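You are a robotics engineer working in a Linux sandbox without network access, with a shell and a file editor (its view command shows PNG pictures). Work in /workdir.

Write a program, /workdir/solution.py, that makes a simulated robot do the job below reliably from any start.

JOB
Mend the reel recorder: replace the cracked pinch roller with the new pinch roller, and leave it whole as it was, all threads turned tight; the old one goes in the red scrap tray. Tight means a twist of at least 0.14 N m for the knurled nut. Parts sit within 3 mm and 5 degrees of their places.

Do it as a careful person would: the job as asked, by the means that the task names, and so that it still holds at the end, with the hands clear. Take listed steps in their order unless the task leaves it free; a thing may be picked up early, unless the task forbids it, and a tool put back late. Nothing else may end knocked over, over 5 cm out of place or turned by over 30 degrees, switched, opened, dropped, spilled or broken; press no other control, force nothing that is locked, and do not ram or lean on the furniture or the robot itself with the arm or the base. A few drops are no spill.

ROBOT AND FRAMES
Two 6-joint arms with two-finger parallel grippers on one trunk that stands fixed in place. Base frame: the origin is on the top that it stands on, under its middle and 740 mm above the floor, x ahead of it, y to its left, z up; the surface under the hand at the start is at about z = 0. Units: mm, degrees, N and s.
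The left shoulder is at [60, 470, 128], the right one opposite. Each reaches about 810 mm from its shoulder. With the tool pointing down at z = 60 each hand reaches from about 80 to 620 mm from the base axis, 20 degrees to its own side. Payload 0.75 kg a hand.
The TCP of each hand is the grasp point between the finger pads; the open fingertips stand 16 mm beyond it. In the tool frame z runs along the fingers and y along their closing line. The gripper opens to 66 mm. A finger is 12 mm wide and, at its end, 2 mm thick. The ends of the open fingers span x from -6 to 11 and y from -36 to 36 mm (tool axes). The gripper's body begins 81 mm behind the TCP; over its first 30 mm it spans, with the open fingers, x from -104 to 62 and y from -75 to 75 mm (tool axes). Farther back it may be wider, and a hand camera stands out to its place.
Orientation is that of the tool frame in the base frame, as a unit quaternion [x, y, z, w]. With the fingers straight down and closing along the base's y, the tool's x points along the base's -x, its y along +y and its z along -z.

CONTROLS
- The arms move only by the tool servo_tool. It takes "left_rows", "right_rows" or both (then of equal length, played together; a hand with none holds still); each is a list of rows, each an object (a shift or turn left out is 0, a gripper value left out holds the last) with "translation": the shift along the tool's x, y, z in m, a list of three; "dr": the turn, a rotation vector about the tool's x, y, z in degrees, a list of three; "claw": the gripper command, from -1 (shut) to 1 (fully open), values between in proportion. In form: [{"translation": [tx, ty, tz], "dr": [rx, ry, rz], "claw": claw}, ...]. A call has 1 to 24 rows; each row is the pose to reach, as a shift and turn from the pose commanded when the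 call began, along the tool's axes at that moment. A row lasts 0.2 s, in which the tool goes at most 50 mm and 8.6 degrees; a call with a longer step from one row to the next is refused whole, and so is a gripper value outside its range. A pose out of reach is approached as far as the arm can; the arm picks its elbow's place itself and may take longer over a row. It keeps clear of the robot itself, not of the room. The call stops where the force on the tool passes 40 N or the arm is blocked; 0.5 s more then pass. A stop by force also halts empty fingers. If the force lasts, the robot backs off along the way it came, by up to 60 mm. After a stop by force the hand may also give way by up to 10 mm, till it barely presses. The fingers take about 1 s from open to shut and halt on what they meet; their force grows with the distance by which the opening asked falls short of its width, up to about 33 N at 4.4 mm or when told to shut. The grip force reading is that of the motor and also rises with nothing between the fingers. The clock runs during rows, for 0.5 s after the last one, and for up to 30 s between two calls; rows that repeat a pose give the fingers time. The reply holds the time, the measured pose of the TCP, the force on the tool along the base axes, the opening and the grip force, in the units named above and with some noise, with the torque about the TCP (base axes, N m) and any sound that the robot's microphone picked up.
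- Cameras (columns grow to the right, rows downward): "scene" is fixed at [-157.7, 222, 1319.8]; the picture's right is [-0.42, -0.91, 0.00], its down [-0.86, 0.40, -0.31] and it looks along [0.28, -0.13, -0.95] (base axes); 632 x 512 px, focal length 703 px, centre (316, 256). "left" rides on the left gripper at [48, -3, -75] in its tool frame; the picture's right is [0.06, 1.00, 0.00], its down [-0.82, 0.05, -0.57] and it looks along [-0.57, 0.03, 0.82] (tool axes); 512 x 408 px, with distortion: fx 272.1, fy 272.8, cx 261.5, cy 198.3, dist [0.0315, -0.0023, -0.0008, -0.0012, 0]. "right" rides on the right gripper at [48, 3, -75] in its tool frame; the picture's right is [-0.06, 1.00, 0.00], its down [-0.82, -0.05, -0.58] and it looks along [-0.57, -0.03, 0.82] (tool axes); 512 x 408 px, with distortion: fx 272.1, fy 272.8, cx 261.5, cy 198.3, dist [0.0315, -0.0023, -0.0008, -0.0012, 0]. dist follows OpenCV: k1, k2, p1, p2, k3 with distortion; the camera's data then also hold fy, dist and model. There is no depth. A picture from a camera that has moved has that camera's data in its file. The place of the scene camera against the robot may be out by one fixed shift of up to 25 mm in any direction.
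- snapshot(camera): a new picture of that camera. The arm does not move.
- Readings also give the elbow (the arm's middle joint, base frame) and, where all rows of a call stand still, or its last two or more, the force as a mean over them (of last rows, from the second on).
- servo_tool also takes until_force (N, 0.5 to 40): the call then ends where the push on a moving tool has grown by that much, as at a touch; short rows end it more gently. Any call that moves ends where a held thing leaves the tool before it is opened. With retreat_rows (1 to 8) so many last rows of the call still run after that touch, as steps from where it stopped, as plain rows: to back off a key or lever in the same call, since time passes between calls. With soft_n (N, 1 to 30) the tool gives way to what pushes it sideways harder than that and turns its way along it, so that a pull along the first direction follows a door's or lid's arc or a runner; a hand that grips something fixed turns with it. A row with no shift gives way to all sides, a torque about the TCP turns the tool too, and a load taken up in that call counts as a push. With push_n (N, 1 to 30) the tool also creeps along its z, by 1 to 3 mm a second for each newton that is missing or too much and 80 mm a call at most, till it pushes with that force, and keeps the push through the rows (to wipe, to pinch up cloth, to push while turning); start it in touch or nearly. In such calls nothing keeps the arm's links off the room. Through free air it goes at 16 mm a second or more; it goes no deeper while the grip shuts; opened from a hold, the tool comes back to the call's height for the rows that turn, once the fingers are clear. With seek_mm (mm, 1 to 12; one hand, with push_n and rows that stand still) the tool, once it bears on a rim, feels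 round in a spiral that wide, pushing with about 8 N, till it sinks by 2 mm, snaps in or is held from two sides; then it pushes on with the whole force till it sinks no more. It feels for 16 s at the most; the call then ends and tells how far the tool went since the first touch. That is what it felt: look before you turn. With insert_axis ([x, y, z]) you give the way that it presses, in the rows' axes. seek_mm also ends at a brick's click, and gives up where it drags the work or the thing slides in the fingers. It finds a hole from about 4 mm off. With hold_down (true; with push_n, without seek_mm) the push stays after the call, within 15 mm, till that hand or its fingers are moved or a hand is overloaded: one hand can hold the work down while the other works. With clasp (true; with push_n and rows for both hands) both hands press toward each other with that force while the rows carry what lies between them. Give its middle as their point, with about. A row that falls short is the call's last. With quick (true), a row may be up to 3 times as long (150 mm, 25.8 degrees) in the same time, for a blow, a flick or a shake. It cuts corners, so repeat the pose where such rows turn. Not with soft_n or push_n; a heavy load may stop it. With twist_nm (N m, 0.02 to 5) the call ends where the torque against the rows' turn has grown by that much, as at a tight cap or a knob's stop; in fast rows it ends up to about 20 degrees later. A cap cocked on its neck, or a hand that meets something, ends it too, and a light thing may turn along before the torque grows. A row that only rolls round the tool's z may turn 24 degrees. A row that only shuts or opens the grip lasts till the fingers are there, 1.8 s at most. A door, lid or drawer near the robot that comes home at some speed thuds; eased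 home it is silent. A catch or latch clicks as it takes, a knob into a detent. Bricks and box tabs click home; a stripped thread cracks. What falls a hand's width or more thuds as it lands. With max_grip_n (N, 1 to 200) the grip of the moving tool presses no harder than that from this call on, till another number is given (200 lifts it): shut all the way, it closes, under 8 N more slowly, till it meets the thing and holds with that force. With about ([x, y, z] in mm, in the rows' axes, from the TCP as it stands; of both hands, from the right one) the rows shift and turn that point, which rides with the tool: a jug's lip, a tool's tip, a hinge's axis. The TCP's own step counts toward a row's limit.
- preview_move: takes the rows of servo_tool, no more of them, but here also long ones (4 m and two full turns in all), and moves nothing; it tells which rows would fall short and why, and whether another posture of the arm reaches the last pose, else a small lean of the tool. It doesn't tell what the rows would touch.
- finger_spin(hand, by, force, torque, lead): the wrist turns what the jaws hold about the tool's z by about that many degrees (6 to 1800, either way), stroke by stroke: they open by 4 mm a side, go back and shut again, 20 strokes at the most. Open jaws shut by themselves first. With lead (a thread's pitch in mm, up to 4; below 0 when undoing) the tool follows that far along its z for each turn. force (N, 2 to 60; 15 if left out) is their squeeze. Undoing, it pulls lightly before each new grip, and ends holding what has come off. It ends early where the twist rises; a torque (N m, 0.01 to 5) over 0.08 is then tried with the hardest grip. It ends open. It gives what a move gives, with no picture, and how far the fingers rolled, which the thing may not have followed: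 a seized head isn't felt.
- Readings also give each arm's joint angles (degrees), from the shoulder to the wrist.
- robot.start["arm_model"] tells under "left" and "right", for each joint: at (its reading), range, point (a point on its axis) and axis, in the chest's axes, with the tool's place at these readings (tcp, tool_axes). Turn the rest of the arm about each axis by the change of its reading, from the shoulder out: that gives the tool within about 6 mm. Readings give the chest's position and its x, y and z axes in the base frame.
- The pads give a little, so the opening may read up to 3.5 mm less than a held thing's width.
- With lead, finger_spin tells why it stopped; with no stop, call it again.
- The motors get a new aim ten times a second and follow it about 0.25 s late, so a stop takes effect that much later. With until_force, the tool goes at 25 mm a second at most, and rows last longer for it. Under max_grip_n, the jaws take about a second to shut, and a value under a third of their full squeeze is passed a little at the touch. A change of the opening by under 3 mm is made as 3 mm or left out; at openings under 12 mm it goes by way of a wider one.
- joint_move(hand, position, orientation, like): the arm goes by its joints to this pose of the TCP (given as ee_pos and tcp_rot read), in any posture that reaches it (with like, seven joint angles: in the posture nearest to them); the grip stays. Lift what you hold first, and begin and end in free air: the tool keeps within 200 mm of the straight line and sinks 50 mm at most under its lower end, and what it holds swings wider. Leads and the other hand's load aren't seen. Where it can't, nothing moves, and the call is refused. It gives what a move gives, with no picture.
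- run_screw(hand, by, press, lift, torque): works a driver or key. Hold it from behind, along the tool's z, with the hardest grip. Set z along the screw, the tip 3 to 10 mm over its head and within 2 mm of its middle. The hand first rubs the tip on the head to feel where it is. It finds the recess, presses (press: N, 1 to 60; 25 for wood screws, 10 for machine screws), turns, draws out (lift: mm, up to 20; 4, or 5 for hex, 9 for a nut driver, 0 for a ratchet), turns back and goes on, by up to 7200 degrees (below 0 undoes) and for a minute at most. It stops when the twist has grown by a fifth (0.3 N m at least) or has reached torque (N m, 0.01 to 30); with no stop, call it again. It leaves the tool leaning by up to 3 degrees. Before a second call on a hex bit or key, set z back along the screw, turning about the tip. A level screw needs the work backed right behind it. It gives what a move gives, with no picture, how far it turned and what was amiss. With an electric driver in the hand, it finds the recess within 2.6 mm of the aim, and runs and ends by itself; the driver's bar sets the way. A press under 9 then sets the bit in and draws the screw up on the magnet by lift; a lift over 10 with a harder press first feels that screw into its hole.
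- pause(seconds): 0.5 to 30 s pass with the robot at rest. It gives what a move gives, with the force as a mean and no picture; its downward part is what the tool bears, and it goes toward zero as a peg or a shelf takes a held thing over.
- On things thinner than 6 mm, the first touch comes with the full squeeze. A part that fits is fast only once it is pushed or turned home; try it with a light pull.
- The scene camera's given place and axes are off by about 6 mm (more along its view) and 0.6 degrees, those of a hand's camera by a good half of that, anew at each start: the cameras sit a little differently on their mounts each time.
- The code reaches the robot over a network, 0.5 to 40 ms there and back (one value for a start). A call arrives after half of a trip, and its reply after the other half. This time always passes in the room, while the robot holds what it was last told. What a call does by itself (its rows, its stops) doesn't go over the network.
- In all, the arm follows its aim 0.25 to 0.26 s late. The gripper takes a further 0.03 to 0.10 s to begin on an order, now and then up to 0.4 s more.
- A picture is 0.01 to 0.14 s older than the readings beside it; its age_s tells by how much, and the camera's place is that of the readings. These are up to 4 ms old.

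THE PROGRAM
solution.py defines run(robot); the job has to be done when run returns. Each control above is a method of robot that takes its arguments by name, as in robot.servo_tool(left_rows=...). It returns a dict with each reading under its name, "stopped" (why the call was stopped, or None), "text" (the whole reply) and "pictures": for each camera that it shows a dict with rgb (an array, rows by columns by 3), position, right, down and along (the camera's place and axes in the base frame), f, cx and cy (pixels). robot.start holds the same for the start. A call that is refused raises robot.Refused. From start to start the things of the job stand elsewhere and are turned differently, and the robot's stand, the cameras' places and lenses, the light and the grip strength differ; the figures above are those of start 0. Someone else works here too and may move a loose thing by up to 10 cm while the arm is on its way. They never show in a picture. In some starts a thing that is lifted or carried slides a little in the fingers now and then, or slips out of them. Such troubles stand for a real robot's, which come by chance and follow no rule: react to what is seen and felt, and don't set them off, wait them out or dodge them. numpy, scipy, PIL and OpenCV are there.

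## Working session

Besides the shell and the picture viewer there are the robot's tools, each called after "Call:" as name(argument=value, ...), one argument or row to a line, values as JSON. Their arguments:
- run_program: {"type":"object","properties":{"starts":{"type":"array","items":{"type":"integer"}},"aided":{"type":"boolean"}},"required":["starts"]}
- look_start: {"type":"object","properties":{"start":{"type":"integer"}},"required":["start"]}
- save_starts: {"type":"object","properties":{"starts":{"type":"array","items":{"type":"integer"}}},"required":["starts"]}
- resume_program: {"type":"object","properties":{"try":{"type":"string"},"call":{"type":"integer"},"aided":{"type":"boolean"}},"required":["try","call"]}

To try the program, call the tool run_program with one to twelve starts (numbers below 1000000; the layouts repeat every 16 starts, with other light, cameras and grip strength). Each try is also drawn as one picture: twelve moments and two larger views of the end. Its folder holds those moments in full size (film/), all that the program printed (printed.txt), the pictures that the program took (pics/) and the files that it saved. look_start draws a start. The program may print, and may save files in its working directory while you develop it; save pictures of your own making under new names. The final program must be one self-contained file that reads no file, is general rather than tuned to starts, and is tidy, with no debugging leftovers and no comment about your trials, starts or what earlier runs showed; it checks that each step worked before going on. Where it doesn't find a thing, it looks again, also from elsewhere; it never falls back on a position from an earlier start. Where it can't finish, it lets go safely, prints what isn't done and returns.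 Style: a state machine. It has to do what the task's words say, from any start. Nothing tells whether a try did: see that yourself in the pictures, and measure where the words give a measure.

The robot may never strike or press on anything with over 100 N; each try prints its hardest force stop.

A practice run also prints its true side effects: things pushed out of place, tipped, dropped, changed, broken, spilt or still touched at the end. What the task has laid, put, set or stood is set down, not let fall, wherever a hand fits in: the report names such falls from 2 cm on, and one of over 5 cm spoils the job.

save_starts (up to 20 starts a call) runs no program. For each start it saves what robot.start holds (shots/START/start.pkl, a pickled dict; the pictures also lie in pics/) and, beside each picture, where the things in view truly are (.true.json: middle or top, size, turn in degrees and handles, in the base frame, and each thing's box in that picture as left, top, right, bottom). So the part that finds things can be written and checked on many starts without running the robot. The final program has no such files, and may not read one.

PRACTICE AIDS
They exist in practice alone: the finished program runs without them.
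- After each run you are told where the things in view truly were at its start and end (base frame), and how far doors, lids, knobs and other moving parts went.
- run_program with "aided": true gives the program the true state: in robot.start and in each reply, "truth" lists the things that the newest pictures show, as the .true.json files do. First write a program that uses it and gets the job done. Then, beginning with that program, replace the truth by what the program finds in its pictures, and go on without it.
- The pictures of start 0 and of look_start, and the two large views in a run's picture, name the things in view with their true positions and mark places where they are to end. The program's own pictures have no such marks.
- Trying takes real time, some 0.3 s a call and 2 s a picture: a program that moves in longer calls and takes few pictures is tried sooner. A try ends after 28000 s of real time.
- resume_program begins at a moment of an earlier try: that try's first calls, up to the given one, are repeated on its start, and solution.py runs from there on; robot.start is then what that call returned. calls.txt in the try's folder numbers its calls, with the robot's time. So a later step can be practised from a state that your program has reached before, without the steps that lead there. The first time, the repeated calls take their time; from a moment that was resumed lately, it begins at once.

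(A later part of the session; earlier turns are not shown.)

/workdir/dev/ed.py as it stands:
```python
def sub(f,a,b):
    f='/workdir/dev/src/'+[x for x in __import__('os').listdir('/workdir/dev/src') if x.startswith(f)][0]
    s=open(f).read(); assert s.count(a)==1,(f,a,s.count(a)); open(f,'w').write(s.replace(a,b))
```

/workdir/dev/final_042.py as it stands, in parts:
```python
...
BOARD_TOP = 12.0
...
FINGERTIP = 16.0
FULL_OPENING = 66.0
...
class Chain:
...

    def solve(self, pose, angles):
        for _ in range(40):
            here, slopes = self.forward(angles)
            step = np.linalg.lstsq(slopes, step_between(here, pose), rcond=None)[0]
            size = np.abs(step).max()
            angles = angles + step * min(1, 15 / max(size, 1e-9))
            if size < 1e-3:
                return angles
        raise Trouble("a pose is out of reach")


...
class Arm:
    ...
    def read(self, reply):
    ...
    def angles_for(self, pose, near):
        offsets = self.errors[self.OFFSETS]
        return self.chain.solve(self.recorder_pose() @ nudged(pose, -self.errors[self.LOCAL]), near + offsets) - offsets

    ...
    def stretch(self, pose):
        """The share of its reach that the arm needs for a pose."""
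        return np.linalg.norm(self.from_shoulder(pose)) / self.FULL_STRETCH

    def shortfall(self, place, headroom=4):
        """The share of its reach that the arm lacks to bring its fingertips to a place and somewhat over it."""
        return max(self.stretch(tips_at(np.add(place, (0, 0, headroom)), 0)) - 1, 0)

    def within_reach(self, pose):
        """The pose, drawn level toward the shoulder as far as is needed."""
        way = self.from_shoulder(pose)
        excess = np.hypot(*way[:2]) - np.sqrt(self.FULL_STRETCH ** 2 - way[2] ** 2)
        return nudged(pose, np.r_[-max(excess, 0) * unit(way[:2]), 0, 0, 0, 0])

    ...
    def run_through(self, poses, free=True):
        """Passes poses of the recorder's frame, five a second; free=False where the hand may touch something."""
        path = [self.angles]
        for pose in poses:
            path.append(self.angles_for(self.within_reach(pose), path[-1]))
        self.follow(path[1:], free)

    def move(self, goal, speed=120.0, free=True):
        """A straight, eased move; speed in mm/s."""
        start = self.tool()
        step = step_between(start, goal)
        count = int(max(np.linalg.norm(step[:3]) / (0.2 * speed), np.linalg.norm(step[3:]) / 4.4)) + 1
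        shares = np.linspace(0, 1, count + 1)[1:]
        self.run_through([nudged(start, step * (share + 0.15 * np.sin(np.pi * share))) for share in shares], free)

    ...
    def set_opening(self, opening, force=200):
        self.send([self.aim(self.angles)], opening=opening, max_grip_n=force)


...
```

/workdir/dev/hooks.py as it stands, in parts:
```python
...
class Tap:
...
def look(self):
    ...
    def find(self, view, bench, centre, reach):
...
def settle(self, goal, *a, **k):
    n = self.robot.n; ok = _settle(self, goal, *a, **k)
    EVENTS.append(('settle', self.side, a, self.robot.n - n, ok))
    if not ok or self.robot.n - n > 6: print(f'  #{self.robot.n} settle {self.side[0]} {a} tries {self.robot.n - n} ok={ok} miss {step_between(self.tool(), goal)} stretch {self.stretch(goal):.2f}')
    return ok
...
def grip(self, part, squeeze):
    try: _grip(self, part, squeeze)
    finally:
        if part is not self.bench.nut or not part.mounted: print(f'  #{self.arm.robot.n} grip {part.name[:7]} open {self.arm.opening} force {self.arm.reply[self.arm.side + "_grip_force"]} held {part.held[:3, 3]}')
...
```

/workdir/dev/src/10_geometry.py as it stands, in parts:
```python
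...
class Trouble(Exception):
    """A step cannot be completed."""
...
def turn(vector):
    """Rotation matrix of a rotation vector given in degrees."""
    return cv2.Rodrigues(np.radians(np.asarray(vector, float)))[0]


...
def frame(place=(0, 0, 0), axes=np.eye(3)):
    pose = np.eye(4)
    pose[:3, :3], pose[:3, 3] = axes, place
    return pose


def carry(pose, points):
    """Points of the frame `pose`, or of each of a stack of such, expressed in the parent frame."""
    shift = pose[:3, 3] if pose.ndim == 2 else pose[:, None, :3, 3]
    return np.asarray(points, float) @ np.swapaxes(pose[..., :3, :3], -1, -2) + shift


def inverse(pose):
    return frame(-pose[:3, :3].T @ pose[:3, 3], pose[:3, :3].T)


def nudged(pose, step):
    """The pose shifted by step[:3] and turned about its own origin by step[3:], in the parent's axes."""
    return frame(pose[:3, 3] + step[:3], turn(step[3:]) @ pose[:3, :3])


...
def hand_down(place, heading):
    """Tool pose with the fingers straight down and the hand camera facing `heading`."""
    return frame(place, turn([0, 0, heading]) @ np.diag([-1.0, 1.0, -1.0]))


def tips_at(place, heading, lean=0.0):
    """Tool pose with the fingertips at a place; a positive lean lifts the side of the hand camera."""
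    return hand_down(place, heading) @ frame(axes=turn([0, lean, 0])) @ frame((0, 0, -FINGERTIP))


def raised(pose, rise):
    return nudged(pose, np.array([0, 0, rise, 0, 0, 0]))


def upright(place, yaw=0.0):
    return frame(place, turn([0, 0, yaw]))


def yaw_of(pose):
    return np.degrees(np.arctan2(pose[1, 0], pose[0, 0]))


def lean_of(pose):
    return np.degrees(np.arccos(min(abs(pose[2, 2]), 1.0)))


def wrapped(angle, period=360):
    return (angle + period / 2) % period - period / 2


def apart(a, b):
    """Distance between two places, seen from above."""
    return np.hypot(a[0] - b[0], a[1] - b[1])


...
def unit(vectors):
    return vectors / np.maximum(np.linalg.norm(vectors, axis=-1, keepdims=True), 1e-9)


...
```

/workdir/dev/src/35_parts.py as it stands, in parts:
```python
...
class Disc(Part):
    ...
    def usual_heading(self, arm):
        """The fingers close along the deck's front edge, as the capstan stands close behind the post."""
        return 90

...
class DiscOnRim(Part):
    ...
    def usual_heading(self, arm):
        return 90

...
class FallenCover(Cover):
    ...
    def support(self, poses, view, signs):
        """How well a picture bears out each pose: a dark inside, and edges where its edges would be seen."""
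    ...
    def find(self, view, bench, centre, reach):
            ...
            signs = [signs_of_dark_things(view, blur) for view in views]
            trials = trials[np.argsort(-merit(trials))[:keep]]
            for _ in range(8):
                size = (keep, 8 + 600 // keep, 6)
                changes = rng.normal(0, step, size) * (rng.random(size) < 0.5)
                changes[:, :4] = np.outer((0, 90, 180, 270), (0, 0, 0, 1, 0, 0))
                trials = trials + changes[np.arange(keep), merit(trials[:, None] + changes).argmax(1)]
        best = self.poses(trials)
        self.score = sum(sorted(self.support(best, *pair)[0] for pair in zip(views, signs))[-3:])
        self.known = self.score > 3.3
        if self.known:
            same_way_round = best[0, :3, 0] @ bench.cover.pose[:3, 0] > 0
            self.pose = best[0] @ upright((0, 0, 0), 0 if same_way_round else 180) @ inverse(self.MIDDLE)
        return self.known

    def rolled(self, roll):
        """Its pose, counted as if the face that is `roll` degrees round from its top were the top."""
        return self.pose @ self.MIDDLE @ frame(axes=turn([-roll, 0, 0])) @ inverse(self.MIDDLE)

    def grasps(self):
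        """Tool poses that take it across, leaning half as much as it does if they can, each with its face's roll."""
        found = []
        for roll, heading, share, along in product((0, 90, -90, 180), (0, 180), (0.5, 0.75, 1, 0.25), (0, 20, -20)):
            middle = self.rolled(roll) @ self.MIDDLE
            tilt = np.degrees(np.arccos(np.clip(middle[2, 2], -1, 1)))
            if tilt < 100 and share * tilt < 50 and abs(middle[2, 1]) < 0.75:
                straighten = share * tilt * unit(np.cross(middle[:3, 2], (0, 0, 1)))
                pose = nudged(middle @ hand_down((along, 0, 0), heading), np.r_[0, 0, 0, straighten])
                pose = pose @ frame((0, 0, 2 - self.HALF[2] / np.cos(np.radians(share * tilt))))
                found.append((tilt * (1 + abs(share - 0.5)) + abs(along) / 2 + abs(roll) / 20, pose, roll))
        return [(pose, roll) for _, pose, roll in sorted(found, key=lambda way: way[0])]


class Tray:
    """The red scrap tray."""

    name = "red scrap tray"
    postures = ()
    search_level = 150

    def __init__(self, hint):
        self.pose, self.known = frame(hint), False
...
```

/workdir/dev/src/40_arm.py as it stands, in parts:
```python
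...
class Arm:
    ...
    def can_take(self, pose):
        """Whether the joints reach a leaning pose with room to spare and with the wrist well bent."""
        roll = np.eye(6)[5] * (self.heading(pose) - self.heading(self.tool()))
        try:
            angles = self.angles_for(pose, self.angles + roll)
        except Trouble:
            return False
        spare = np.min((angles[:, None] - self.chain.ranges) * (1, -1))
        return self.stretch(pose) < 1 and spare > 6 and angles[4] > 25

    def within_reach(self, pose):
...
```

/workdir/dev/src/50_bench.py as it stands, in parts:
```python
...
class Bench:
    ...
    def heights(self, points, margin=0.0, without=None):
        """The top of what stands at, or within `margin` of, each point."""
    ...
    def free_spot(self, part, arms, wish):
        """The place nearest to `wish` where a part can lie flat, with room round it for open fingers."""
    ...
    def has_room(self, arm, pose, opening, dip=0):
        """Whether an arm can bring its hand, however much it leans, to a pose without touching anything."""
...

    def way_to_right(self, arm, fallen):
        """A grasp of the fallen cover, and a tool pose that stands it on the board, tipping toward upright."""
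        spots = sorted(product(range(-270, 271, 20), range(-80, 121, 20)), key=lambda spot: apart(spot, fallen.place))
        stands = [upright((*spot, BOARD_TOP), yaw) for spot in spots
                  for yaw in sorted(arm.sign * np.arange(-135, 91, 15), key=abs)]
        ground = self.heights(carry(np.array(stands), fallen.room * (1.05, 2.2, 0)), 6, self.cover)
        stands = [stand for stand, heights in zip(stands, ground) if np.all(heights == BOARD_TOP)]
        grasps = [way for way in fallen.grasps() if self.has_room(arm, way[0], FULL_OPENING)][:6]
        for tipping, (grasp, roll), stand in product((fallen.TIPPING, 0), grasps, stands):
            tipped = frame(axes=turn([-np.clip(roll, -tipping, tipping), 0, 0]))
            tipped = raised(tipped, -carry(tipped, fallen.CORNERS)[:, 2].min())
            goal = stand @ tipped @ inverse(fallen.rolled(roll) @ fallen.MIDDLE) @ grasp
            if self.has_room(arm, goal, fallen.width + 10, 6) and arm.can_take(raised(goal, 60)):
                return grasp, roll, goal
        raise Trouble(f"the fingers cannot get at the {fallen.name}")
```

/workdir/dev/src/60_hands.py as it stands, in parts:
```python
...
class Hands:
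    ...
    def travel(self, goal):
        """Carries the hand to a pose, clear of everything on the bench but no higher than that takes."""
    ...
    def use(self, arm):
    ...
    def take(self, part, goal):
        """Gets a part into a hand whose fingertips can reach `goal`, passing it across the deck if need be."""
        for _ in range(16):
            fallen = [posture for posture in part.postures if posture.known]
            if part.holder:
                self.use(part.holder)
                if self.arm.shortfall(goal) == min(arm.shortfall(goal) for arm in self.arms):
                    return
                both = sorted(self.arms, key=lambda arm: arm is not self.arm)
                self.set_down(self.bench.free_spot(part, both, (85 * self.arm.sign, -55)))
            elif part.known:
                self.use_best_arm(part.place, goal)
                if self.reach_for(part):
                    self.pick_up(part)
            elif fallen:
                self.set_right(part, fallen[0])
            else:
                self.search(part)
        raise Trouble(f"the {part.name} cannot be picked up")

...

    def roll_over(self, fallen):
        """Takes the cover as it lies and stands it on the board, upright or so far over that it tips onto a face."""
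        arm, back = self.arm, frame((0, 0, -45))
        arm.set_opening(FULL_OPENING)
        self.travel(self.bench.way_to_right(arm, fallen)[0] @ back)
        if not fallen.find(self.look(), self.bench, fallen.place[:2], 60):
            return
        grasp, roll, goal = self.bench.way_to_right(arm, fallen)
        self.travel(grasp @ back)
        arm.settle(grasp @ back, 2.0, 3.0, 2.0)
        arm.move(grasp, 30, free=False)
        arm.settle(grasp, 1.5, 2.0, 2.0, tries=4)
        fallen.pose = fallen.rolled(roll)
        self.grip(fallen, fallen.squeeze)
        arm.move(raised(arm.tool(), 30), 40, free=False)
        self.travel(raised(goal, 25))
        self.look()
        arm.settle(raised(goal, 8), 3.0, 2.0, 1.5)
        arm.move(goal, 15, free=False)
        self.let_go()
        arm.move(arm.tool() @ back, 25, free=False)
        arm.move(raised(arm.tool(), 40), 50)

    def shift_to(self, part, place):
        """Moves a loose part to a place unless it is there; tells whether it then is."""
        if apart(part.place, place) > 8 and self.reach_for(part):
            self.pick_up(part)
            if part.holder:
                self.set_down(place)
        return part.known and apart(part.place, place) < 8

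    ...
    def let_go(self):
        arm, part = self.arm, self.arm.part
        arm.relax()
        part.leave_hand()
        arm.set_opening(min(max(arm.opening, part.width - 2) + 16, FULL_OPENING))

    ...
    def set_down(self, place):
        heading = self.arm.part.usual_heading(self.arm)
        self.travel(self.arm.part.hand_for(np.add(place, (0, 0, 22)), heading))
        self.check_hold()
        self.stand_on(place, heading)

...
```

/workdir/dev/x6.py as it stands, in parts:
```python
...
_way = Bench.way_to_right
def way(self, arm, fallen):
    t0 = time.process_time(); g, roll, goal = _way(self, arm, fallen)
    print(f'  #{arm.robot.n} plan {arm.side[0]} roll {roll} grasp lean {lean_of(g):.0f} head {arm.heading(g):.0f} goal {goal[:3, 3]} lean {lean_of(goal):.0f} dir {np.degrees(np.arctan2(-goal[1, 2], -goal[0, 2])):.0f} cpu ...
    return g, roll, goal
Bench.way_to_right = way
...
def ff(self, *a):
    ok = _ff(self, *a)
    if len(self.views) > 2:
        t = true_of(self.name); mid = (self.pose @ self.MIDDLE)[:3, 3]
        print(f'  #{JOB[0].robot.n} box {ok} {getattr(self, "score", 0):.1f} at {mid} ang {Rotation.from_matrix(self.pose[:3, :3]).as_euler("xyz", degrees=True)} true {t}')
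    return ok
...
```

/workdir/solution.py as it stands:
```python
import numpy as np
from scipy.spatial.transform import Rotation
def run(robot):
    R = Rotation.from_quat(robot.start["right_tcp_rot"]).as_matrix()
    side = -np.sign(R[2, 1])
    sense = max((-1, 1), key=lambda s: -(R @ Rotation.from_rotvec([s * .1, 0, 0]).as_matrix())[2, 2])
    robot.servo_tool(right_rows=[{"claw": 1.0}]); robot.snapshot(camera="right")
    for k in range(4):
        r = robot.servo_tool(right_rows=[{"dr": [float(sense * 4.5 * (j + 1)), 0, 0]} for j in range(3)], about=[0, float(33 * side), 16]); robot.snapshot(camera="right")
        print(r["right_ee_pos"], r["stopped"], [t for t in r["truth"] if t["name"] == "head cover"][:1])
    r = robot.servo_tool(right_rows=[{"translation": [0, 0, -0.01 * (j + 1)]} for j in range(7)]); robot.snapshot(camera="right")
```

```bash
cd /workdir && cp dev/final_042.py solution.py; cd dev; cat ed.py; cat > /tmp/p1.py <<'EOF'
from ed import sub
sub('35', '''        self.score = sum(sorted(self.support(best, *pair)[0] for pair in zip(views, signs))[-3:])
        self.known = self.score > 3.3
''', '''        self.known = sum(sorted(self.support(best, *pair)[0] for pair in zip(views, signs))[-3:]) > 3.3
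''')
src = open('src/35_parts.py').read()
a = src.index('    def rolled(self, roll):'); b = src.index('class Tray:')
src = src[:a] + '''    def grasps(self):
        """Tool poses that take it across, the handiest first, each with its pose as if the gripped face were the top."""
        found = []
        for roll, heading, share, along in product((0, 90, -90, 180), (0, 180), (0.5, 0.75, 1, 0.25), (0, 20, -20)):
            face = self.pose @ self.MIDDLE @ frame(axes=turn([roll, 0, 0])) @ inverse(self.MIDDLE)
            square = face @ hand_down((along, 0, self.height), heading)
            pitch = share * np.degrees(np.arctan2(-square[2, 0], -square[2, 2]))
            pose = square @ frame(axes=turn([0, pitch, 0]))
            if abs(pitch) < 50 and pose[2, 2] < -0.6:
                found.append((np.hypot(lean_of(pose), pitch) + abs(along) / 2 + abs(roll) / 20, pose, face))
        return [(pose, face) for _, pose, face in sorted(found, key=lambda way: way[0])]


''' + src[b:]
open('src/35_parts.py', 'w').write(src)

src = open('src/50_bench.py').read()
a = src.index('    def way_to_right')
src = src[:a] + '''    def way_to_right(self, arm, fallen):
        """A grasp of the fallen cover and the pose in which to set it down: level, or tipped outward toward upright."""
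        spots = sorted(product(range(-270, 271, 20), range(-80, 121, 20)), key=lambda spot: apart(spot, fallen.place))
        grasps = [way for way in fallen.grasps() if self.has_room(arm, way[0], FULL_OPENING)][:8]
        for must_right, (grasp, face) in product((True, False), grasps):
            hand, top = inverse(face) @ grasp, (inverse(face) @ fallen.pose)[:, 2]
            tipping = fallen.TIPPING if must_right and top[2] < 0.5 else 0
            level = upright((0, 0, 0), (90 if tipping else fallen.usual_heading(arm)) + 180 - yaw_of(hand))
            tipped = frame(axes=turn([0, tipping * arm.sign, 0])) @ level
            if tipping and tipped[2] @ top < top[2]:
                continue
            body = carry(tipped, fallen.body)
            for spot in spots:
                room = carry(frame((*spot, 0)) @ level, fallen.room * (1.05, 2.2 if tipping else 1.3, 0))
                goal = frame((*(spot - body.mean(0)[:2]), BOARD_TOP - 1 - body[:, 2].min())) @ tipped @ hand
                if (np.all(self.heights(room, 6, self.cover) == BOARD_TOP) and arm.can_take(raised(goal, 60))
                        and self.has_room(arm, goal, fallen.width + 10, 6)):
                    return grasp, face, goal
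        raise Trouble(f"the fingers cannot get at the {fallen.name}")
'''
open('src/50_bench.py', 'w').write(src)

src = open('src/60_hands.py').read()
a = src.index('    def roll_over'); b = src.index('    def shift_to')
src = src[:a] + '''    def walk_round(self, fallen):
        """Looks at both long sides of the fallen cover, as either may be its top; tells whether it is still there."""
        middle, ahead = carry(fallen.pose, (0, 0, fallen.height / 2)), self.arm.headings.mean()
        for heading in ahead + wrapped(yaw_of(fallen.pose) - ahead, 180) + np.array([-55, 55]):
            x, y, z = middle + turn((0, 0, heading)) @ (-80, 0, 95)
            self.travel(tips_at((x, np.clip(y, -150, 80), max(z, 140)), heading))
            fallen.find(self.look(), self.bench, middle[:2], 60)
        return fallen.known

    def roll_over(self, fallen):
        """Takes the cover as it lies and stands it on the board, level or so far over that it tips onto a face."""
        arm, back = self.arm, frame((0, 0, -45))
        arm.set_opening(FULL_OPENING)
        if not self.walk_round(fallen):
            return
        grasp, face, goal = self.bench.way_to_right(arm, fallen)
        self.travel(grasp @ back)
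        self.look()
        arm.settle(grasp @ back, 2.0, 3.0, 2.0)
        arm.move(grasp, 30, free=False)
        arm.settle(grasp, 1.5, 2.0, 2.0, tries=4)
        fallen.pose = face
        self.grip(fallen, fallen.squeeze)
        arm.move(raised(arm.tool(), 30), 40, free=False)
        self.travel(raised(goal, 25))
        self.look()
        arm.settle(raised(goal, 8), 3.0, 2.0, 1.5)
        arm.move(goal, 15, free=False)
        self.let_go()
        if abs(goal[2, 1]) > 0.5:
            self.slide_off()
        arm.move(arm.tool() @ back, 25, free=False)
        arm.move(raised(arm.tool(), 40), 50)

    def slide_off(self):
        """Swings the leaning hand upright about its lower fingertip, so that what rests on that pad slides off."""
        self.arm.set_opening(FULL_OPENING)
        tool = self.arm.tool()
        tip = tool @ frame((0, -np.sign(tool[2, 1]) * FULL_OPENING / 2, FINGERTIP))
        sink, swing = BOARD_TOP + 5 - tip[2, 3], lean_of(tool) * unit(np.cross(tool[:3, 2], (0, 0, -1)))
        self.arm.run_through([nudged(tip, np.r_[0, 0, min(4 * share, 1) * sink, share * swing]) @ inverse(tip) @ tool
                              for share in np.linspace(0, 1, 16)[1:]], free=False)

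''' + src[b:]
open('src/60_hands.py', 'w').write(src)
sub('60', '''            if part.holder:
                self.use(part.holder)
                if self.arm.shortfall(goal) ==''', '''            if self.arm.part in part.postures:
                self.set_down(self.bench.free_spot(self.arm.part, [self.arm], self.arm.part.place))
            elif part.holder:
                self.use(part.holder)
                if self.arm.shortfall(goal) ==''')
sub('40', '''    def solve(self, pose, angles):''', '''    def spare(self, angles):
        """How many degrees the joints stay short of the ends of their ranges."""
        return np.min((np.asarray(angles)[..., None] - self.ranges) * (1, -1))

    def solve(self, pose, angles):''')
sub('40', '''        spare = np.min((angles[:, None] - self.chain.ranges) * (1, -1))
        return self.stretch(pose) < 1 and spare > 6 and angles[4] > 25
''', '''        return self.stretch(pose) < 1 and self.chain.spare(angles) > 6 and angles[4] > 25
''')
sub('40', '''            path.append(self.angles_for(self.within_reach(pose), path[-1]))
''', '''            path.append(self.angles_for(self.within_reach(pose), path[-1]))
        if self.chain.spare(path) < -4:
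            raise Trouble(f"a joint of the {self.side} arm would run against its end")
''')
EOF
python3 - <<'EOF'
import sys; sys.path.insert(0,'.'); exec(open('/tmp/p1.py').read())
EOF
cat t_box5.py; cat hooks.py | head -80; grep -A4 "^def yaw_of\|^def upright\|^def nudged" src/10_geometry.py
```

```text
def sub(f,a,b):
    f='/workdir/dev/src/'+[x for x in __import__('os').listdir('/workdir/dev/src') if x.startswith(f)][0]
    s=open(f).read(); assert s.count(a)==1,(f,a,s.count(a)); open(f,'w').write(s.replace(a,b))
from offl import *
import core, io, time
Job.step=lambda s:None
def job_of(run,n=None):
    class R: Refused=Exception
    class U(pickle.Unpickler):
        def persistent_load(s,k): return R if k=='robot' else State[k[6:]] if k.startswith('State.') else getattr(core,k)
    C=pickle.load(open(f'/workdir/runs/{run}/ckpt.pkl','rb')); job=U(io.BytesIO(C[n or max(C)])).load()
    job.bench.cover.postures=[FallenCover()]
    for a in job.hands.arms: a.chain.ranges=np.array([[-175,175],[-104,70],[2,178],[-175,175],[-105,126],[-175,175.]])
    return job
if __name__=='__main__':
  for s in (1,2,5,6,8,9,11):
    job=job_of(f'043_start{s}'); b=job.bench; f=b.cover.postures[0]
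    L=load(f'043_start{s}')[-4:]; c=b.cover.pose[:2,3]; f.views=[(view_of(l),c) for l in L[:3]]; f.find(view_of(L[3]),b,c,130)
    true=f.pose
    for extra in (0,180):
      f.pose=true; f.pose=f.rolled(extra) if extra==0 or abs(true[2,2])<.5 else f.rolled(90)
      for arm in job.hands.arms:
        if arm.shortfall(f.place,25)>0: continue
        arm.angles=arm.angles_for(tips_at((150*arm.sign,-10,170),arm.headings.mean()),arm.angles)
        t0=time.time()
        try:
            g,roll,goal=b.way_to_right(arm,f)
            print(s,arm.side[0],'roll',roll,'grasp lean %.0f head %.0f'%(lean_of(g),arm.heading(g)),'goal',goal[:3,3].round(),'lean %.0f dir %.0f'%(lean_of(goal),np.degrees(np.arctan2(-goal[1,2],-goal[0,2]))),arm.angles_for(goal,arm.angles+np.eye(6)[5]*(arm.heading(goal)-arm.heading(arm.tool()))).round(),'%.1fs'%(time.time()-t0),flush=True)
        except Trouble as e: print(s,arm.side,extra,e,'%.1fs'%(time.time()-t0),flush=True)

# ================= dev hooks
import pickle, time, io, traceback
np.set_printoptions(suppress=True, linewidth=220, precision=1)
LOG, CK, EVENTS = [], {}, []
JOB = [None]
DETAIL = True
import builtins
LINES = []
def print(*a, **k): LINES.append(' '.join(str(x) for x in a))
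class Tap:
    def __init__(s, robot): s.r = robot; s.start = robot.start; s.Refused = robot.Refused; s.n = 0; s.last = None; s.truth = robot.start.get('truth'); s.t = 0; s.rec = None; s.peak = 0
    def __getattr__(s, name):
        def call(**kw):
            r = getattr(s.r, name)(**kw); s.n += 1
            if name == 'snapshot': s.last = r; s.truth = r.get('truth', s.truth)
            s.t = r.get('time_s', s.t)
            keys = ('stops so far', 'time_s', 'left_', 'right_', 'chest', 'left joints', 'right joints')
            t = [l[:170] for l in r['text'].split('\n') if l and not l.startswith(keys) and 'torque grew' not in l]
            if t and name != 'snapshot' and not t[0].startswith(('went by its joints', 'moved by')): print(f'  #{s.n} TEXT', t)
            return r
        return call
def true_of(name):
    robot = JOB[0].robot
    if not robot.truth: return None
    T = {t['name']: t for t in robot.truth if 'centre' in t}
    if 'reel recorder' in T: robot.rec = T['reel recorder']
    if name not in T or robot.rec is None: return None
    rec = robot.rec
    return carry(inverse(upright((*rec['centre'][:2], 0), rec['yaw'])), T[name]['centre']), T[name].get('tilt'), wrapped(T[name].get('yaw', 0) - rec['yaw'])
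def versus(part, pose):
    t = true_of(part.name)
    if t is None: return ''
    mid = carry(pose, (0, 0, getattr(part, 'height', 44) / 2))
    return f'err {mid - t[0]} tilt {t[1]}'
_look = Arm.look
CAMFITS = []
_fc = Recorder.fit_camera
def fit_camera(self, *a, **k):
    f = _fc(self, *a, **k); CAMFITS.append(f); return f
Recorder.fit_camera = fit_camera
def look(self):
    before = self.tool(); CAMFITS.clear()
    v = _look(self); r = self.robot; v.n = r.n; v.fit = max(CAMFITS, key=lambda f: f.count)
    d = step_between(before, self.tool())
    if (not v.located and v.fit.count > 15) or (np.abs(d[:3]).max() > 1.5 and self.knows_recorder): print(f'  #{r.n} look {self.side[0]} n={v.fit.count} share={v.fit.share:.2f} ok={v.located} d={d}')
    b = JOB[0].bench
    LOG.append(dict(n=r.n, side=self.side, pic=r.last['pictures'][self.side], pose=v.pose, tool=v.tool, opening=self.opening, blind=np.packbits(v.blind), fingers=np.packbits(v.fingers), located=v.located,
        covered=self.recorder.covered, stack_top=self.recorder.stack_top, truth=r.last.get('truth'), rec=r.rec, stand=self.recorder_pose(), tag=JOB[0].state.name, count=v.fit.count, share=v.fit.share,
        parts={p.name: dict(pose=p.pose, mounted=p.mounted, known=p.known, held=p.held if p.holder else None) for p in b.parts[:5]}, tray=(b.tray.pose, b.tray.known), calls=[]))
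    return v
Arm.look = look
_fit = Part.fit
FITS = []
def fit(self, *a, **k):
    f = _fit(self, *a, **k); FITS.append(f); return f
Part.fit = fit
def wrap_find(cls):
    _find = cls.find
    def find(self, view, bench, centre, reach):
        FITS.clear(); t0 = time.process_time()
        ok = _find(self, view, bench, centre, reach)
        LOG[-1]['calls'].append(('find', self.name, np.array(centre), reach, ok, self.pose))
        best = max(FITS, key=lambda f: (f.good, f.share * min(f.count, 80))) if FITS else None
        q = f'n={best.count} s={best.share:.2f} fits={len(FITS)}' if best else f'score={getattr(self, "score", 0):.2f}'
        bad = not ok or (best is not None and (best.share < 0.7 or len(FITS) > 10))
        if (DETAIL or bad) and (ok or self in bench.parts[:5] or self is bench.tray): print(f'  #{view.n} {"rim" if isinstance(self, DiscOnRim) else "inv" if self is bench.nut.upside_down else "find"} {self.name[:7]} {"ok" if ok else "NO"} {self.pose[:3, 3]} {q} {versus(self, self.pose)} cpu {time.process_time() - t0:.1f}')
        return ok
    cls.find = find
wrap_find(Part); wrap_find(Tray)
_fih = Part.fit_in_hand
def fih(self, view):
    FITS.clear(); f = _fih(self, view)
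    LOG[-1]['calls'].append(('hand', self.name, f.good, f.pose))
    d = step_between(self.held, inverse(view.tool) @ f.pose)
    if DETAIL or not f.good or np.abs(d).max() > 1.5: print(f'  #{view.n} hand {self.name[:7]} {"ok" if f.good else "NO"} d={d} n={f.count} s={f.share:.2f} fits={len(FITS)} {versus(self, f.pose)} open {self.holder.opening}')
    return f
Part.fit_in_hand = fih
_settle = Arm.settle
def settle(self, goal, *a, **k):
def nudged(pose, step):
    """The pose shifted by step[:3] and turned about its own origin by step[3:], in the parent's axes."""
    return frame(pose[:3, 3] + step[:3], turn(step[3:]) @ pose[:3, :3])


--
def upright(place, yaw=0.0):
    return frame(place, turn([0, 0, yaw]))


def yaw_of(pose):
    return np.degrees(np.arctan2(pose[1, 0], pose[0, 0]))


def lean_of(pose):
```

```bash
cd /workdir/dev && grep -c "slide_off" src/60_hands.py && cat build.sh && cat > /tmp/p2.py <<'EOF'
s = open('t_box5.py').read()
s = s.replace("f.pose=true; f.pose=f.rolled(extra) if extra==0 or abs(true[2,2])<.5 else f.rolled(90)", "f.pose=true@f.MIDDLE@frame(axes=turn([extra,0,0]))@inverse(f.MIDDLE)")
s = s.replace("for extra in (0,180):", "for extra in (0,90,180,270):")
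s = s.replace("g,roll,goal=b.way_to_right(arm,f)", "g,face,goal=b.way_to_right(arm,f); roll='%.1f>%.1f'%(f.pose[2,2],(goal@inverse(g)@f.pose)[2,2])")
s = s.replace("if arm.shortfall(f.place,25)>0: continue", "if arm is not min(job.hands.arms,key=lambda a:(a.shortfall(f.place,25),a is not job.hands.arm)): continue")
open('t_box5.py','w').write(s)
s = open('x6.py').read()
s = s.replace("g, roll, goal = _way(self, arm, fallen)", "g, face, goal = _way(self, arm, fallen); roll = f'{fallen.pose[2, 2]:.1f}>{(goal @ inverse(g) @ fallen.pose)[2, 2]:.1f}'")
s = s.replace("return g, roll, goal", "return g, face, goal").replace("[1::2]", "")
s = s.replace(' {getattr(self, "score", 0):.1f}', '')
open('x6.py','w').write(s)
EOF
python3 /tmp/p2.py; ./build.sh hooks.py x6.py >/dev/null; cp /workdir/solution.py /tmp/test_build.py; cp final_042.py ../solution.py; timeout 550 python3 t_box5.py 2>&1 | tail -40
```

```text
2
#!/bin/sh
# build.sh [extra files]  -> solution.py
cd /workdir/dev; cat src/*.py "$@" > ../solution.py
1 r roll -0.0>-0.0 grasp lean 1 head 167 goal [210.  40.  58.] lean 0 dir -0 [ 48.  -6. 131.  -2.  54. -39.] 0.2s
1 r roll 1.0>1.0 grasp lean 1 head 167 goal [210.  40.  58.] lean 0 dir -0 [ 48.  -6. 131.  -2.  54. -39.] 0.2s
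1 r roll 0.0>0.9 grasp lean 1 head 167 goal [210.  80.  55.] lean 60 dir -0 [  9.   5. 147.  80.  60. -56.] 0.1s
1 r roll -1.0>-0.5 grasp lean 1 head 167 goal [210.  80.  55.] lean 60 dir -0 [  9.   5. 147.  80.  60. -56.] 0.1s
2 r roll 1.0>1.0 grasp lean 9 head 176 goal [210.  40.  58.] lean 4 dir 180 [ 53.   1. 124.  -4.  61. -31.] 0.1s
2 r roll -0.1>0.9 grasp lean 9 head 176 goal [210.  80.  55.] lean 60 dir 5 [ 14.   9. 143.  81.  61. -50.] 0.1s
2 r roll -1.0>-0.5 grasp lean 9 head 176 goal [210.  80.  55.] lean 60 dir 5 [ 14.   9. 143.  81.  61. -50.] 0.1s
2 r roll 0.1>0.0 grasp lean 9 head 176 goal [210.  40.  58.] lean 4 dir 180 [ 53.   1. 124.  -4.  61. -31.] 0.1s
5 r roll 0.1>0.0 grasp lean 5 head 175 goal [230.  40.  58.] lean 0 dir 0 [ 40.   3. 121.  -2.  57. -58.] 0.1s
5 r roll 1.0>1.0 grasp lean 5 head 175 goal [230.  40.  58.] lean 0 dir 0 [ 40.   3. 121.  -2.  57. -58.] 0.1s
5 r roll -0.1>0.9 grasp lean 5 head 175 goal [210.  80.  55.] lean 60 dir -0 [ 12.  17. 128.  71.  66. -49.] 0.1s
5 r roll -1.0>-0.5 grasp lean 5 head 175 goal [210.  80.  55.] lean 60 dir -0 [ 12.  17. 128.  71.  66. -49.] 0.1s
6 r roll 0.0>0.0 grasp lean 1 head 173 goal [230.  40.  58.] lean 1 dir -0 [ 50. -10. 137.   1.  54. -33.] 0.1s
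6 r roll 1.0>1.0 grasp lean 1 head 173 goal [230.  40.  58.] lean 1 dir -0 [ 50. -10. 137.   1.  54. -33.] 0.1s
6 r roll -0.0>0.9 grasp lean 1 head 173 goal [210.  60.  55.] lean 60 dir -1 [ 13.  -3. 160.  96.  55. -63.] 0.1s
6 r roll -1.0>-0.5 grasp lean 1 head 173 goal [210.  60.  55.] lean 60 dir -1 [ 13.  -3. 160.  96.  55. -63.] 0.1s
8 r roll 1.0>1.0 grasp lean 14 head 161 goal [230.  40.  58.] lean 0 dir -0 [ 43.  11. 110.  -0.  58. -64.] 0.1s
8 r roll -0.2>0.9 grasp lean 14 head 161 goal [210.  60.  55.] lean 60 dir -0 [ 19.  20. 121.  73.  63. -49.] 0.1s
8 r roll -1.0>-0.5 grasp lean 14 head 161 goal [210.  60.  55.] lean 60 dir -0 [ 19.  20. 121.  73.  63. -49.] 0.1s
8 r roll 0.2>0.0 grasp lean 14 head 161 goal [230.  40.  58.] lean 0 dir -0 [ 43.  11. 110.  -0.  58. -64.] 0.1s
9 r roll -0.0>0.0 grasp lean 1 head 174 goal [210.  40.  58.] lean 0 dir 0 [ 60.   0. 124.  -0.  52. -24.] 0.2s
9 r roll 1.0>1.0 grasp lean 1 head 174 goal [210.  40.  58.] lean 0 dir 0 [ 60.   0. 124.  -0.  52. -24.] 0.2s
9 r roll 0.0>0.9 grasp lean 1 head 174 goal [210.  80.  55.] lean 60 dir -1 [ 28.   3. 152. 105.  47. -59.] 0.2s
9 r roll -1.0>-0.5 grasp lean 1 head 174 goal [210.  80.  55.] lean 60 dir -1 [ 28.   3. 152. 105.  47. -59.] 0.2s
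11 r roll 0.8>1.0 grasp lean 23 head 160 goal [210.  60.  58.] lean 19 dir 180 [ 45.  16. 104.  -8.  75. -31.] 0.1s
11 r roll 0.2>0.0 grasp lean 23 head 160 goal [210.  80.  58.] lean 19 dir 180 [ 43.  18. 101.  -9.  76. -33.] 0.9s
11 r roll -0.8>-1.0 grasp lean 23 head 160 goal [210.  60.  58.] lean 19 dir 180 [ 45.  16. 104.  -8.  75. -31.] 0.9s
11 r roll -0.2>0.0 grasp lean 23 head 160 goal [210.  40.  58.] lean 19 dir 180 [ 48.  15. 107.  -8.  74. -29.] 0.1s
```

```bash
cd /workdir/dev && python3 - <<'EOF'
from ed import sub
sub('40', "roll = np.eye(6)[5] * (self.heading(pose) - self.heading(self.tool()))", "roll = np.eye(6)[5] * (self.heading(self.tool()) - self.heading(pose))")
s = open('t_box5.py').read()
s = s.replace("(arm.heading(goal)-arm.heading(arm.tool()))", "(arm.heading(arm.tool())-arm.heading(goal))")
open('t_box5.py','w').write(s)
EOF
head -12 offl.py; timeout 550 python3 t_box5.py 2>&1 | awk '{print $1,$2,$4,$7,$9,$11,$12,$13,$15,$NF}' | tail -40
```

```text
import sys, pickle, subprocess, os, importlib
subprocess.run('cat /workdir/dev/src/*.py > /tmp/core.py', shell=True)
sys.path.insert(0,'/tmp')
from core import *
np.set_printoptions(suppress=True, linewidth=200, precision=2)
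def load(run): return pickle.load(open(f'/workdir/runs/{run}/looks.pkl','rb'))
def view_of(l):
    v=View(l['pic']); v.pose=l['pose']; v.tool=l['tool']; sh=v.grey.shape
    v.blind=np.unpackbits(l['blind'])[:sh[0]*sh[1]].reshape(sh)>0
    v.fingers=np.unpackbits(l.get('fingers',l['blind']))[:sh[0]*sh[1]].reshape(sh)>0
    return v
def bench_of(l):
1 r -0.0>-0.0 1 167 [210. 40. 58.] 0 0.1s
1 r 1.0>1.0 1 167 [210. 40. 58.] 0 0.1s
1 r 0.0>0.9 1 167 [210. 80. 55.] 60 0.1s
1 r -1.0>-0.5 1 167 [210. 80. 55.] 60 0.1s
2 r 1.0>1.0 9 176 [210. 40. 58.] 4 0.1s
2 r -0.1>0.9 9 176 [210. 80. 55.] 60 0.1s
2 r -1.0>-0.5 9 176 [210. 80. 55.] 60 0.1s
2 r 0.1>0.0 9 176 [210. 40. 58.] 4 0.1s
5 r 0.1>0.9 5 -5 [210. 80. 55.] 60 0.1s
5 r 1.0>1.0 5 -5 [230. 40. 58.] 0 0.1s
5 r -0.1>0.9 5 175 [210. 80. 55.] 60 0.1s
5 r -1.0>-0.5 5 -5 [210. 80. 55.] 60 0.1s
6 r 0.0>0.0 1 173 [230. 40. 58.] 1 0.1s
6 r 1.0>1.0 1 173 [230. 40. 58.] 1 0.1s
6 r -0.0>0.9 1 173 [210. 60. 55.] 60 0.1s
6 r -1.0>-0.5 1 173 [210. 60. 55.] 60 0.1s
8 r 1.0>1.0 14 161 [230. 40. 58.] 0 0.1s
8 r -0.2>0.9 14 161 [210. 60. 55.] 60 0.1s
8 r -1.0>-0.5 14 161 [210. 60. 55.] 60 0.1s
8 r 0.2>0.0 14 161 [230. 40. 58.] 0 0.1s
9 r -0.0>0.0 1 174 [210. 40. 58.] 0 0.1s
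9 r 1.0>1.0 1 174 [210. 40. 58.] 0 0.1s
9 r 0.0>0.9 1 174 [210. 80. 55.] 60 0.1s
9 r -1.0>-0.5 1 174 [210. 80. 55.] 60 0.1s
11 r 0.8>1.0 23 -20 [210. 60. 58.] 19 0.1s
11 r 0.2>0.0 23 -20 [210. 80. 58.] 19 0.6s
11 r -0.8>-0.5 23 -20 [210. 80. 55.] 62 0.1s
11 r -0.2>0.9 23 -20 [210. 80. 55.] 62 0.1s
```

```bash
cd /workdir/dev && ./build.sh hooks.py x6.py && python3 -c "import ast;ast.parse(open('/workdir/solution.py').read())"
```

```text
(no output)
```

Call:
run_program(
  starts=[1,2,6,8,9,11],
  aided=true,
)

```text
start 1: the program ran to its end; ended at 342 s after 158 calls; force stops 0; side effects: none; picture: runs/048_start1/film.png
truly, at the start (base frame, mm): reel recorder middle [204.0, -60.0, 58.0], turned -90.0 degrees; new pinch roller middle [148.0, 130.0, 19.0], turned -90.0 degrees; head cover middle [161.0, -60.0, 90.0], turned -90.0 degrees; red scrap tray top [161.0, -280.0, 16.0], turned -90.0 degrees; orange t-shirt middle [470.0, 494.0, 39.0], its own corners (two of the hem, then the upper outer ends) [[465.0, 413.0, 6.0], [447.0, 489.0, 5.0], [568.0, 510.0, 5.0], [397.0, 433.0, 7.0]], the middle of its top edge [523.0, 586.0, 6.0], 17% lying open; wash tub middle [480.0, 485.0, 43.0], turned -90.0 degrees; red scrap tray middle [161.0, -280.0, 22.0], turned -90.0 degrees; recorder leaflet middle [552.0, 113.0, 133.0], turned -101.0 degrees
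truly, at the end (base frame, mm): reel recorder middle [204.0, -60.0, 58.0], turned -90.0 degrees; new pinch roller middle [148.0, 130.0, 19.0], turned -90.0 degrees; knurled nut middle [158.0, -84.0, 101.0], turned -90.0 degrees; head cover middle [231.0, -246.0, 71.0], turned -64.0 degrees; cracked pinch roller middle [158.0, -84.0, 81.0], turned -90.0 degrees; red scrap tray top [160.0, -280.0, 16.0], turned -90.0 degrees; red scrap tray middle [160.0, -280.0, 22.0], turned -90.0 degrees; orange t-shirt middle [470.0, 494.0, 39.0], its own corners (two of the hem, then the upper outer ends) [[465.0, 413.0, 6.0], [447.0, 489.0, 5.0], [568.0, 510.0, 5.0], [397.0, 433.0, 7.0]], the middle of its top edge [523.0, 586.0, 6.0], 17% lying open; wash tub middle [480.0, 485.0, 43.0], turned -90.0 degrees; recorder project board middle [222.0, -60.0, 6.0], turned -90.0 degrees; recorder leaflet middle [552.0, 113.0, 133.0], turned -101.0 degrees
drop 0 #52-158 265s rolls ['-0.0>1.0', '0.0>1.0', '-0.0>1.0'] troubles 3 held False
Trouble the fingers did not get hold of the head cover
Trouble the fingers did not get hold of the head cover
Trouble the fingers did not get hold of the head cover

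start 2: the program ran to its end; ended at 318 s after 151 calls; force stops 0; side effects: none; picture: runs/048_start2/film.png
truly, at the start (base frame, mm): reel recorder middle [210.0, -28.0, 58.0], turned -91.0 degrees; new pinch roller middle [157.0, 163.0, 19.0], turned -91.0 degrees; head cover middle [167.0, -27.0, 90.0], turned -91.0 degrees; red scrap tray top [164.0, -247.0, 16.0], turned -91.0 degrees; recorder leaflet middle [495.0, 108.0, 133.0], turned -91.0 degrees; red scrap tray middle [164.0, -247.0, 22.0], turned -91.0 degrees; recorder project board middle [228.0, -28.0, 6.0], turned -91.0 degrees
truly, at the end (base frame, mm): reel recorder middle [210.0, -28.0, 58.0], turned -91.0 degrees; new pinch roller middle [157.0, 163.0, 19.0], turned -91.0 degrees; dust washer middle [164.0, -51.0, 91.0], turned -91.0 degrees; knurled nut middle [163.0, -51.0, 101.0], turned -91.0 degrees; head cover middle [227.0, -299.0, 43.0], turned 88.0 degrees; cracked pinch roller middle [164.0, -51.0, 81.0], turned -91.0 degrees; red scrap tray top [164.0, -247.0, 16.0], turned -91.0 degrees; red scrap tray middle [164.0, -247.0, 22.0], turned -91.0 degrees; orange t-shirt middle [420.0, 544.0, 39.0], its own corners (two of the hem, then the upper outer ends) [[416.0, 463.0, 6.0], [397.0, 539.0, 5.0], [518.0, 560.0, 5.0], [347.0, 483.0, 7.0]], the middle of its top edge [473.0, 636.0, 6.0], 17% lying open; wash tub middle [430.0, 535.0, 43.0], turned -90.0 degrees; recorder project board middle [228.0, -28.0, 6.0], turned -91.0 degrees; recorder leaflet middle [495.0, 108.0, 133.0], turned -91.0 degrees
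drop 0 #53-95 75s rolls ['0.9>1.0'] troubles 0 held True
drop 1 #105-151 156s rolls [] troubles 3 held False
Trouble the fingers cannot get at the head cover
Trouble the fingers cannot get at the head cover
Trouble the fingers cannot get at the head cover

start 6: the program ran to its end; ended at 314 s after 142 calls; force stops 0; side effects: none; picture: runs/048_start6/film.png
truly, at the start (base frame, mm): reel recorder middle [206.0, -46.0, 58.0], turned -97.0 degrees; new pinch roller middle [171.0, 149.0, 19.0], turned -96.0 degrees; head cover middle [164.0, -42.0, 90.0], turned -97.0 degrees; red scrap tray top [140.0, -260.0, 16.0], turned -96.0 degrees; recorder project board middle [224.0, -48.0, 6.0], turned -96.0 degrees; red scrap tray middle [140.0, -260.0, 22.0], turned -96.0 degrees; recorder leaflet middle [598.0, 48.0, 133.0], turned -90.0 degrees
truly, at the end (base frame, mm): reel recorder middle [206.0, -46.0, 58.0], turned -96.0 degrees; new pinch roller middle [171.0, 149.0, 19.0], turned -96.0 degrees; knurled nut middle [158.0, -65.0, 101.0], turned -97.0 degrees; head cover middle [267.0, -225.0, 35.0], turned -6.0 degrees; red scrap tray top [140.0, -260.0, 16.0], turned -96.0 degrees; red scrap tray middle [140.0, -260.0, 22.0], turned -96.0 degrees; recorder project board middle [224.0, -48.0, 6.0], turned -96.0 degrees; orange t-shirt middle [470.0, 494.0, 39.0], its own corners (two of the hem, then the upper outer ends) [[465.0, 413.0, 6.0], [447.0, 489.0, 5.0], [568.0, 510.0, 5.0], [397.0, 433.0, 7.0]], the middle of its top edge [523.0, 586.0, 6.0], 17% lying open; wash tub middle [480.0, 485.0, 43.0], turned -90.0 degrees
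drop 0 #50-142 242s rolls ['0.0>-0.0', '0.0>0.9'] troubles 3 held False
Trouble the fingers cannot get at the head cover
Trouble the fingers cannot get at the head cover
Trouble the fingers cannot get at the head cover

start 8: the program ran to its end; ended at 446 s after 243 calls; force stops 0; side effects: none; picture: runs/048_start8/film.png
truly, at the start (base frame, mm): reel recorder middle [246.0, -3.0, 58.0], turned -77.0 degrees; new pinch roller middle [147.0, 168.0, 19.0], turned -77.0 degrees; head cover middle [204.0, -13.0, 90.0], turned -77.0 degrees; red scrap tray top [256.0, -227.0, 16.0], turned -77.0 degrees; red scrap tray middle [256.0, -227.0, 22.0], turned -77.0 degrees; recorder project board middle [264.0, 1.0, 6.0], turned -77.0 degrees; recorder leaflet middle [590.0, -16.0, 133.0], turned -95.0 degrees
truly, at the end (base frame, mm): reel recorder middle [246.0, -3.0, 58.0], turned -77.0 degrees; new pinch roller middle [147.0, 168.0, 19.0], turned -77.0 degrees; head cover middle [204.0, -13.0, 90.0], turned -77.0 degrees; recorder project board middle [264.0, 1.0, 6.0], turned -77.0 degrees; red scrap tray middle [256.0, -227.0, 22.0], turned -77.0 degrees; orange t-shirt middle [470.0, 494.0, 39.0], its own corners (two of the hem, then the upper outer ends) [[465.0, 413.0, 6.0], [447.0, 489.0, 5.0], [568.0, 510.0, 5.0], [397.0, 433.0, 7.0]], the middle of its top edge [523.0, 586.0, 6.0], 17% lying open; wash tub middle [480.0, 485.0, 43.0], turned -90.0 degrees; recorder leaflet middle [590.0, -16.0, 133.0], turned -95.0 degrees
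drop 0 #50-116 147s rolls ['1.0>1.0', '1.0>1.0'] troubles 1 held True
drop 1 #128-170 77s rolls ['0.9>1.0'] troubles 0 held True
drop 2 #181-223 88s rolls ['1.0>1.0'] troubles 0 held True
home
Trouble the fingers did not get hold of the head cover

start 9: the program ran to its end; ended at 313 s after 141 calls; force stops 0; side effects: none; picture: runs/048_start9/film.png
truly, at the start (base frame, mm): reel recorder middle [195.0, 11.0, 58.0], turned -94.0 degrees; new pinch roller middle [151.0, 204.0, 19.0], turned -94.0 degrees; head cover middle [152.0, 14.0, 90.0], turned -94.0 degrees; red scrap tray top [138.0, -206.0, 16.0], turned -94.0 degrees; recorder project board middle [213.0, 10.0, 6.0], turned -94.0 degrees; red scrap tray middle [138.0, -206.0, 22.0], turned -94.0 degrees; recorder leaflet middle [563.0, 18.0, 133.0], turned -91.0 degrees; orange t-shirt middle [470.0, 494.0, 39.0], its own corners (two of the hem, then the upper outer ends) [[465.0, 413.0, 6.0], [447.0, 489.0, 5.0], [568.0, 510.0, 5.0], [397.0, 433.0, 7.0]], the middle of its top edge [523.0, 586.0, 6.0], 17% lying open; wash tub middle [480.0, 485.0, 43.0], turned -90.0 degrees
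truly, at the end (base frame, mm): reel recorder middle [195.0, 11.0, 58.0], turned -94.0 degrees; new pinch roller middle [151.0, 204.0, 19.0], turned -94.0 degrees; dust washer middle [148.0, -10.0, 91.0], turned -94.0 degrees; knurled nut middle [148.0, -10.0, 101.0], turned -94.0 degrees; head cover middle [268.0, -150.0, 35.0], turned -5.0 degrees; cracked pinch roller middle [148.0, -10.0, 81.0], turned -94.0 degrees; red scrap tray top [139.0, -206.0, 16.0], turned -94.0 degrees; red scrap tray middle [139.0, -206.0, 22.0], turned -94.0 degrees; recorder project board middle [213.0, 10.0, 6.0], turned -94.0 degrees; orange t-shirt middle [470.0, 494.0, 39.0], its own corners (two of the hem, then the upper outer ends) [[465.0, 413.0, 6.0], [447.0, 489.0, 5.0], [568.0, 510.0, 5.0], [397.0, 433.0, 7.0]], the middle of its top edge [523.0, 586.0, 6.0], 17% lying open; wash tub middle [480.0, 485.0, 43.0], turned -90.0 degrees; recorder leaflet middle [563.0, 18.0, 133.0], turned -91.0 degrees
drop 0 #49-141 241s rolls ['0.1>0.0', '-0.0>0.9'] troubles 3 held False
Trouble the fingers cannot get at the head cover
Trouble the fingers cannot get at the head cover
Trouble the fingers cannot get at the head cover

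start 11: the program ran to its end; ended at 248 s after 173 calls; force stops 0; side effects: none; picture: runs/048_start11/film.png
truly, at the start (base frame, mm): reel recorder middle [293.0, -26.0, 58.0], turned -96.0 degrees; new pinch roller middle [257.0, 169.0, 19.0], turned -96.0 degrees; head cover middle [250.0, -22.0, 90.0], turned -96.0 degrees; red scrap tray top [226.0, -240.0, 16.0], turned -96.0 degrees; red scrap tray middle [226.0, -240.0, 22.0], turned -96.0 degrees; recorder project board middle [311.0, -28.0, 6.0], turned -96.0 degrees; recorder leaflet middle [588.0, 28.0, 133.0], turned -89.0 degrees
truly, at the end (base frame, mm): reel recorder middle [293.0, -26.0, 58.0], turned -96.0 degrees; new pinch roller middle [257.0, 169.0, 19.0], turned -96.0 degrees; head cover middle [250.0, -22.0, 90.0], turned -96.0 degrees; red scrap tray top [226.0, -240.0, 16.0], turned -96.0 degrees; recorder project board middle [311.0, -28.0, 6.0], turned -96.0 degrees; red scrap tray middle [226.0, -240.0, 22.0], turned -96.0 degrees; orange t-shirt middle [470.0, 494.0, 39.0], its own corners (two of the hem, then the upper outer ends) [[465.0, 413.0, 6.0], [447.0, 489.0, 5.0], [568.0, 510.0, 5.0], [397.0, 433.0, 7.0]], the middle of its top edge [523.0, 586.0, 6.0], 17% lying open; recorder leaflet middle [588.0, 28.0, 133.0], turned -89.0 degrees; wash tub middle [480.0, 485.0, 43.0], turned -90.0 degrees
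drop 0 #53-69 20s rolls [] troubles 0 held True
drop 1 #80-98 22s rolls [] troubles 0 held True
drop 2 #108-148 74s rolls ['1.0>1.0'] troubles 0 held True
home
```

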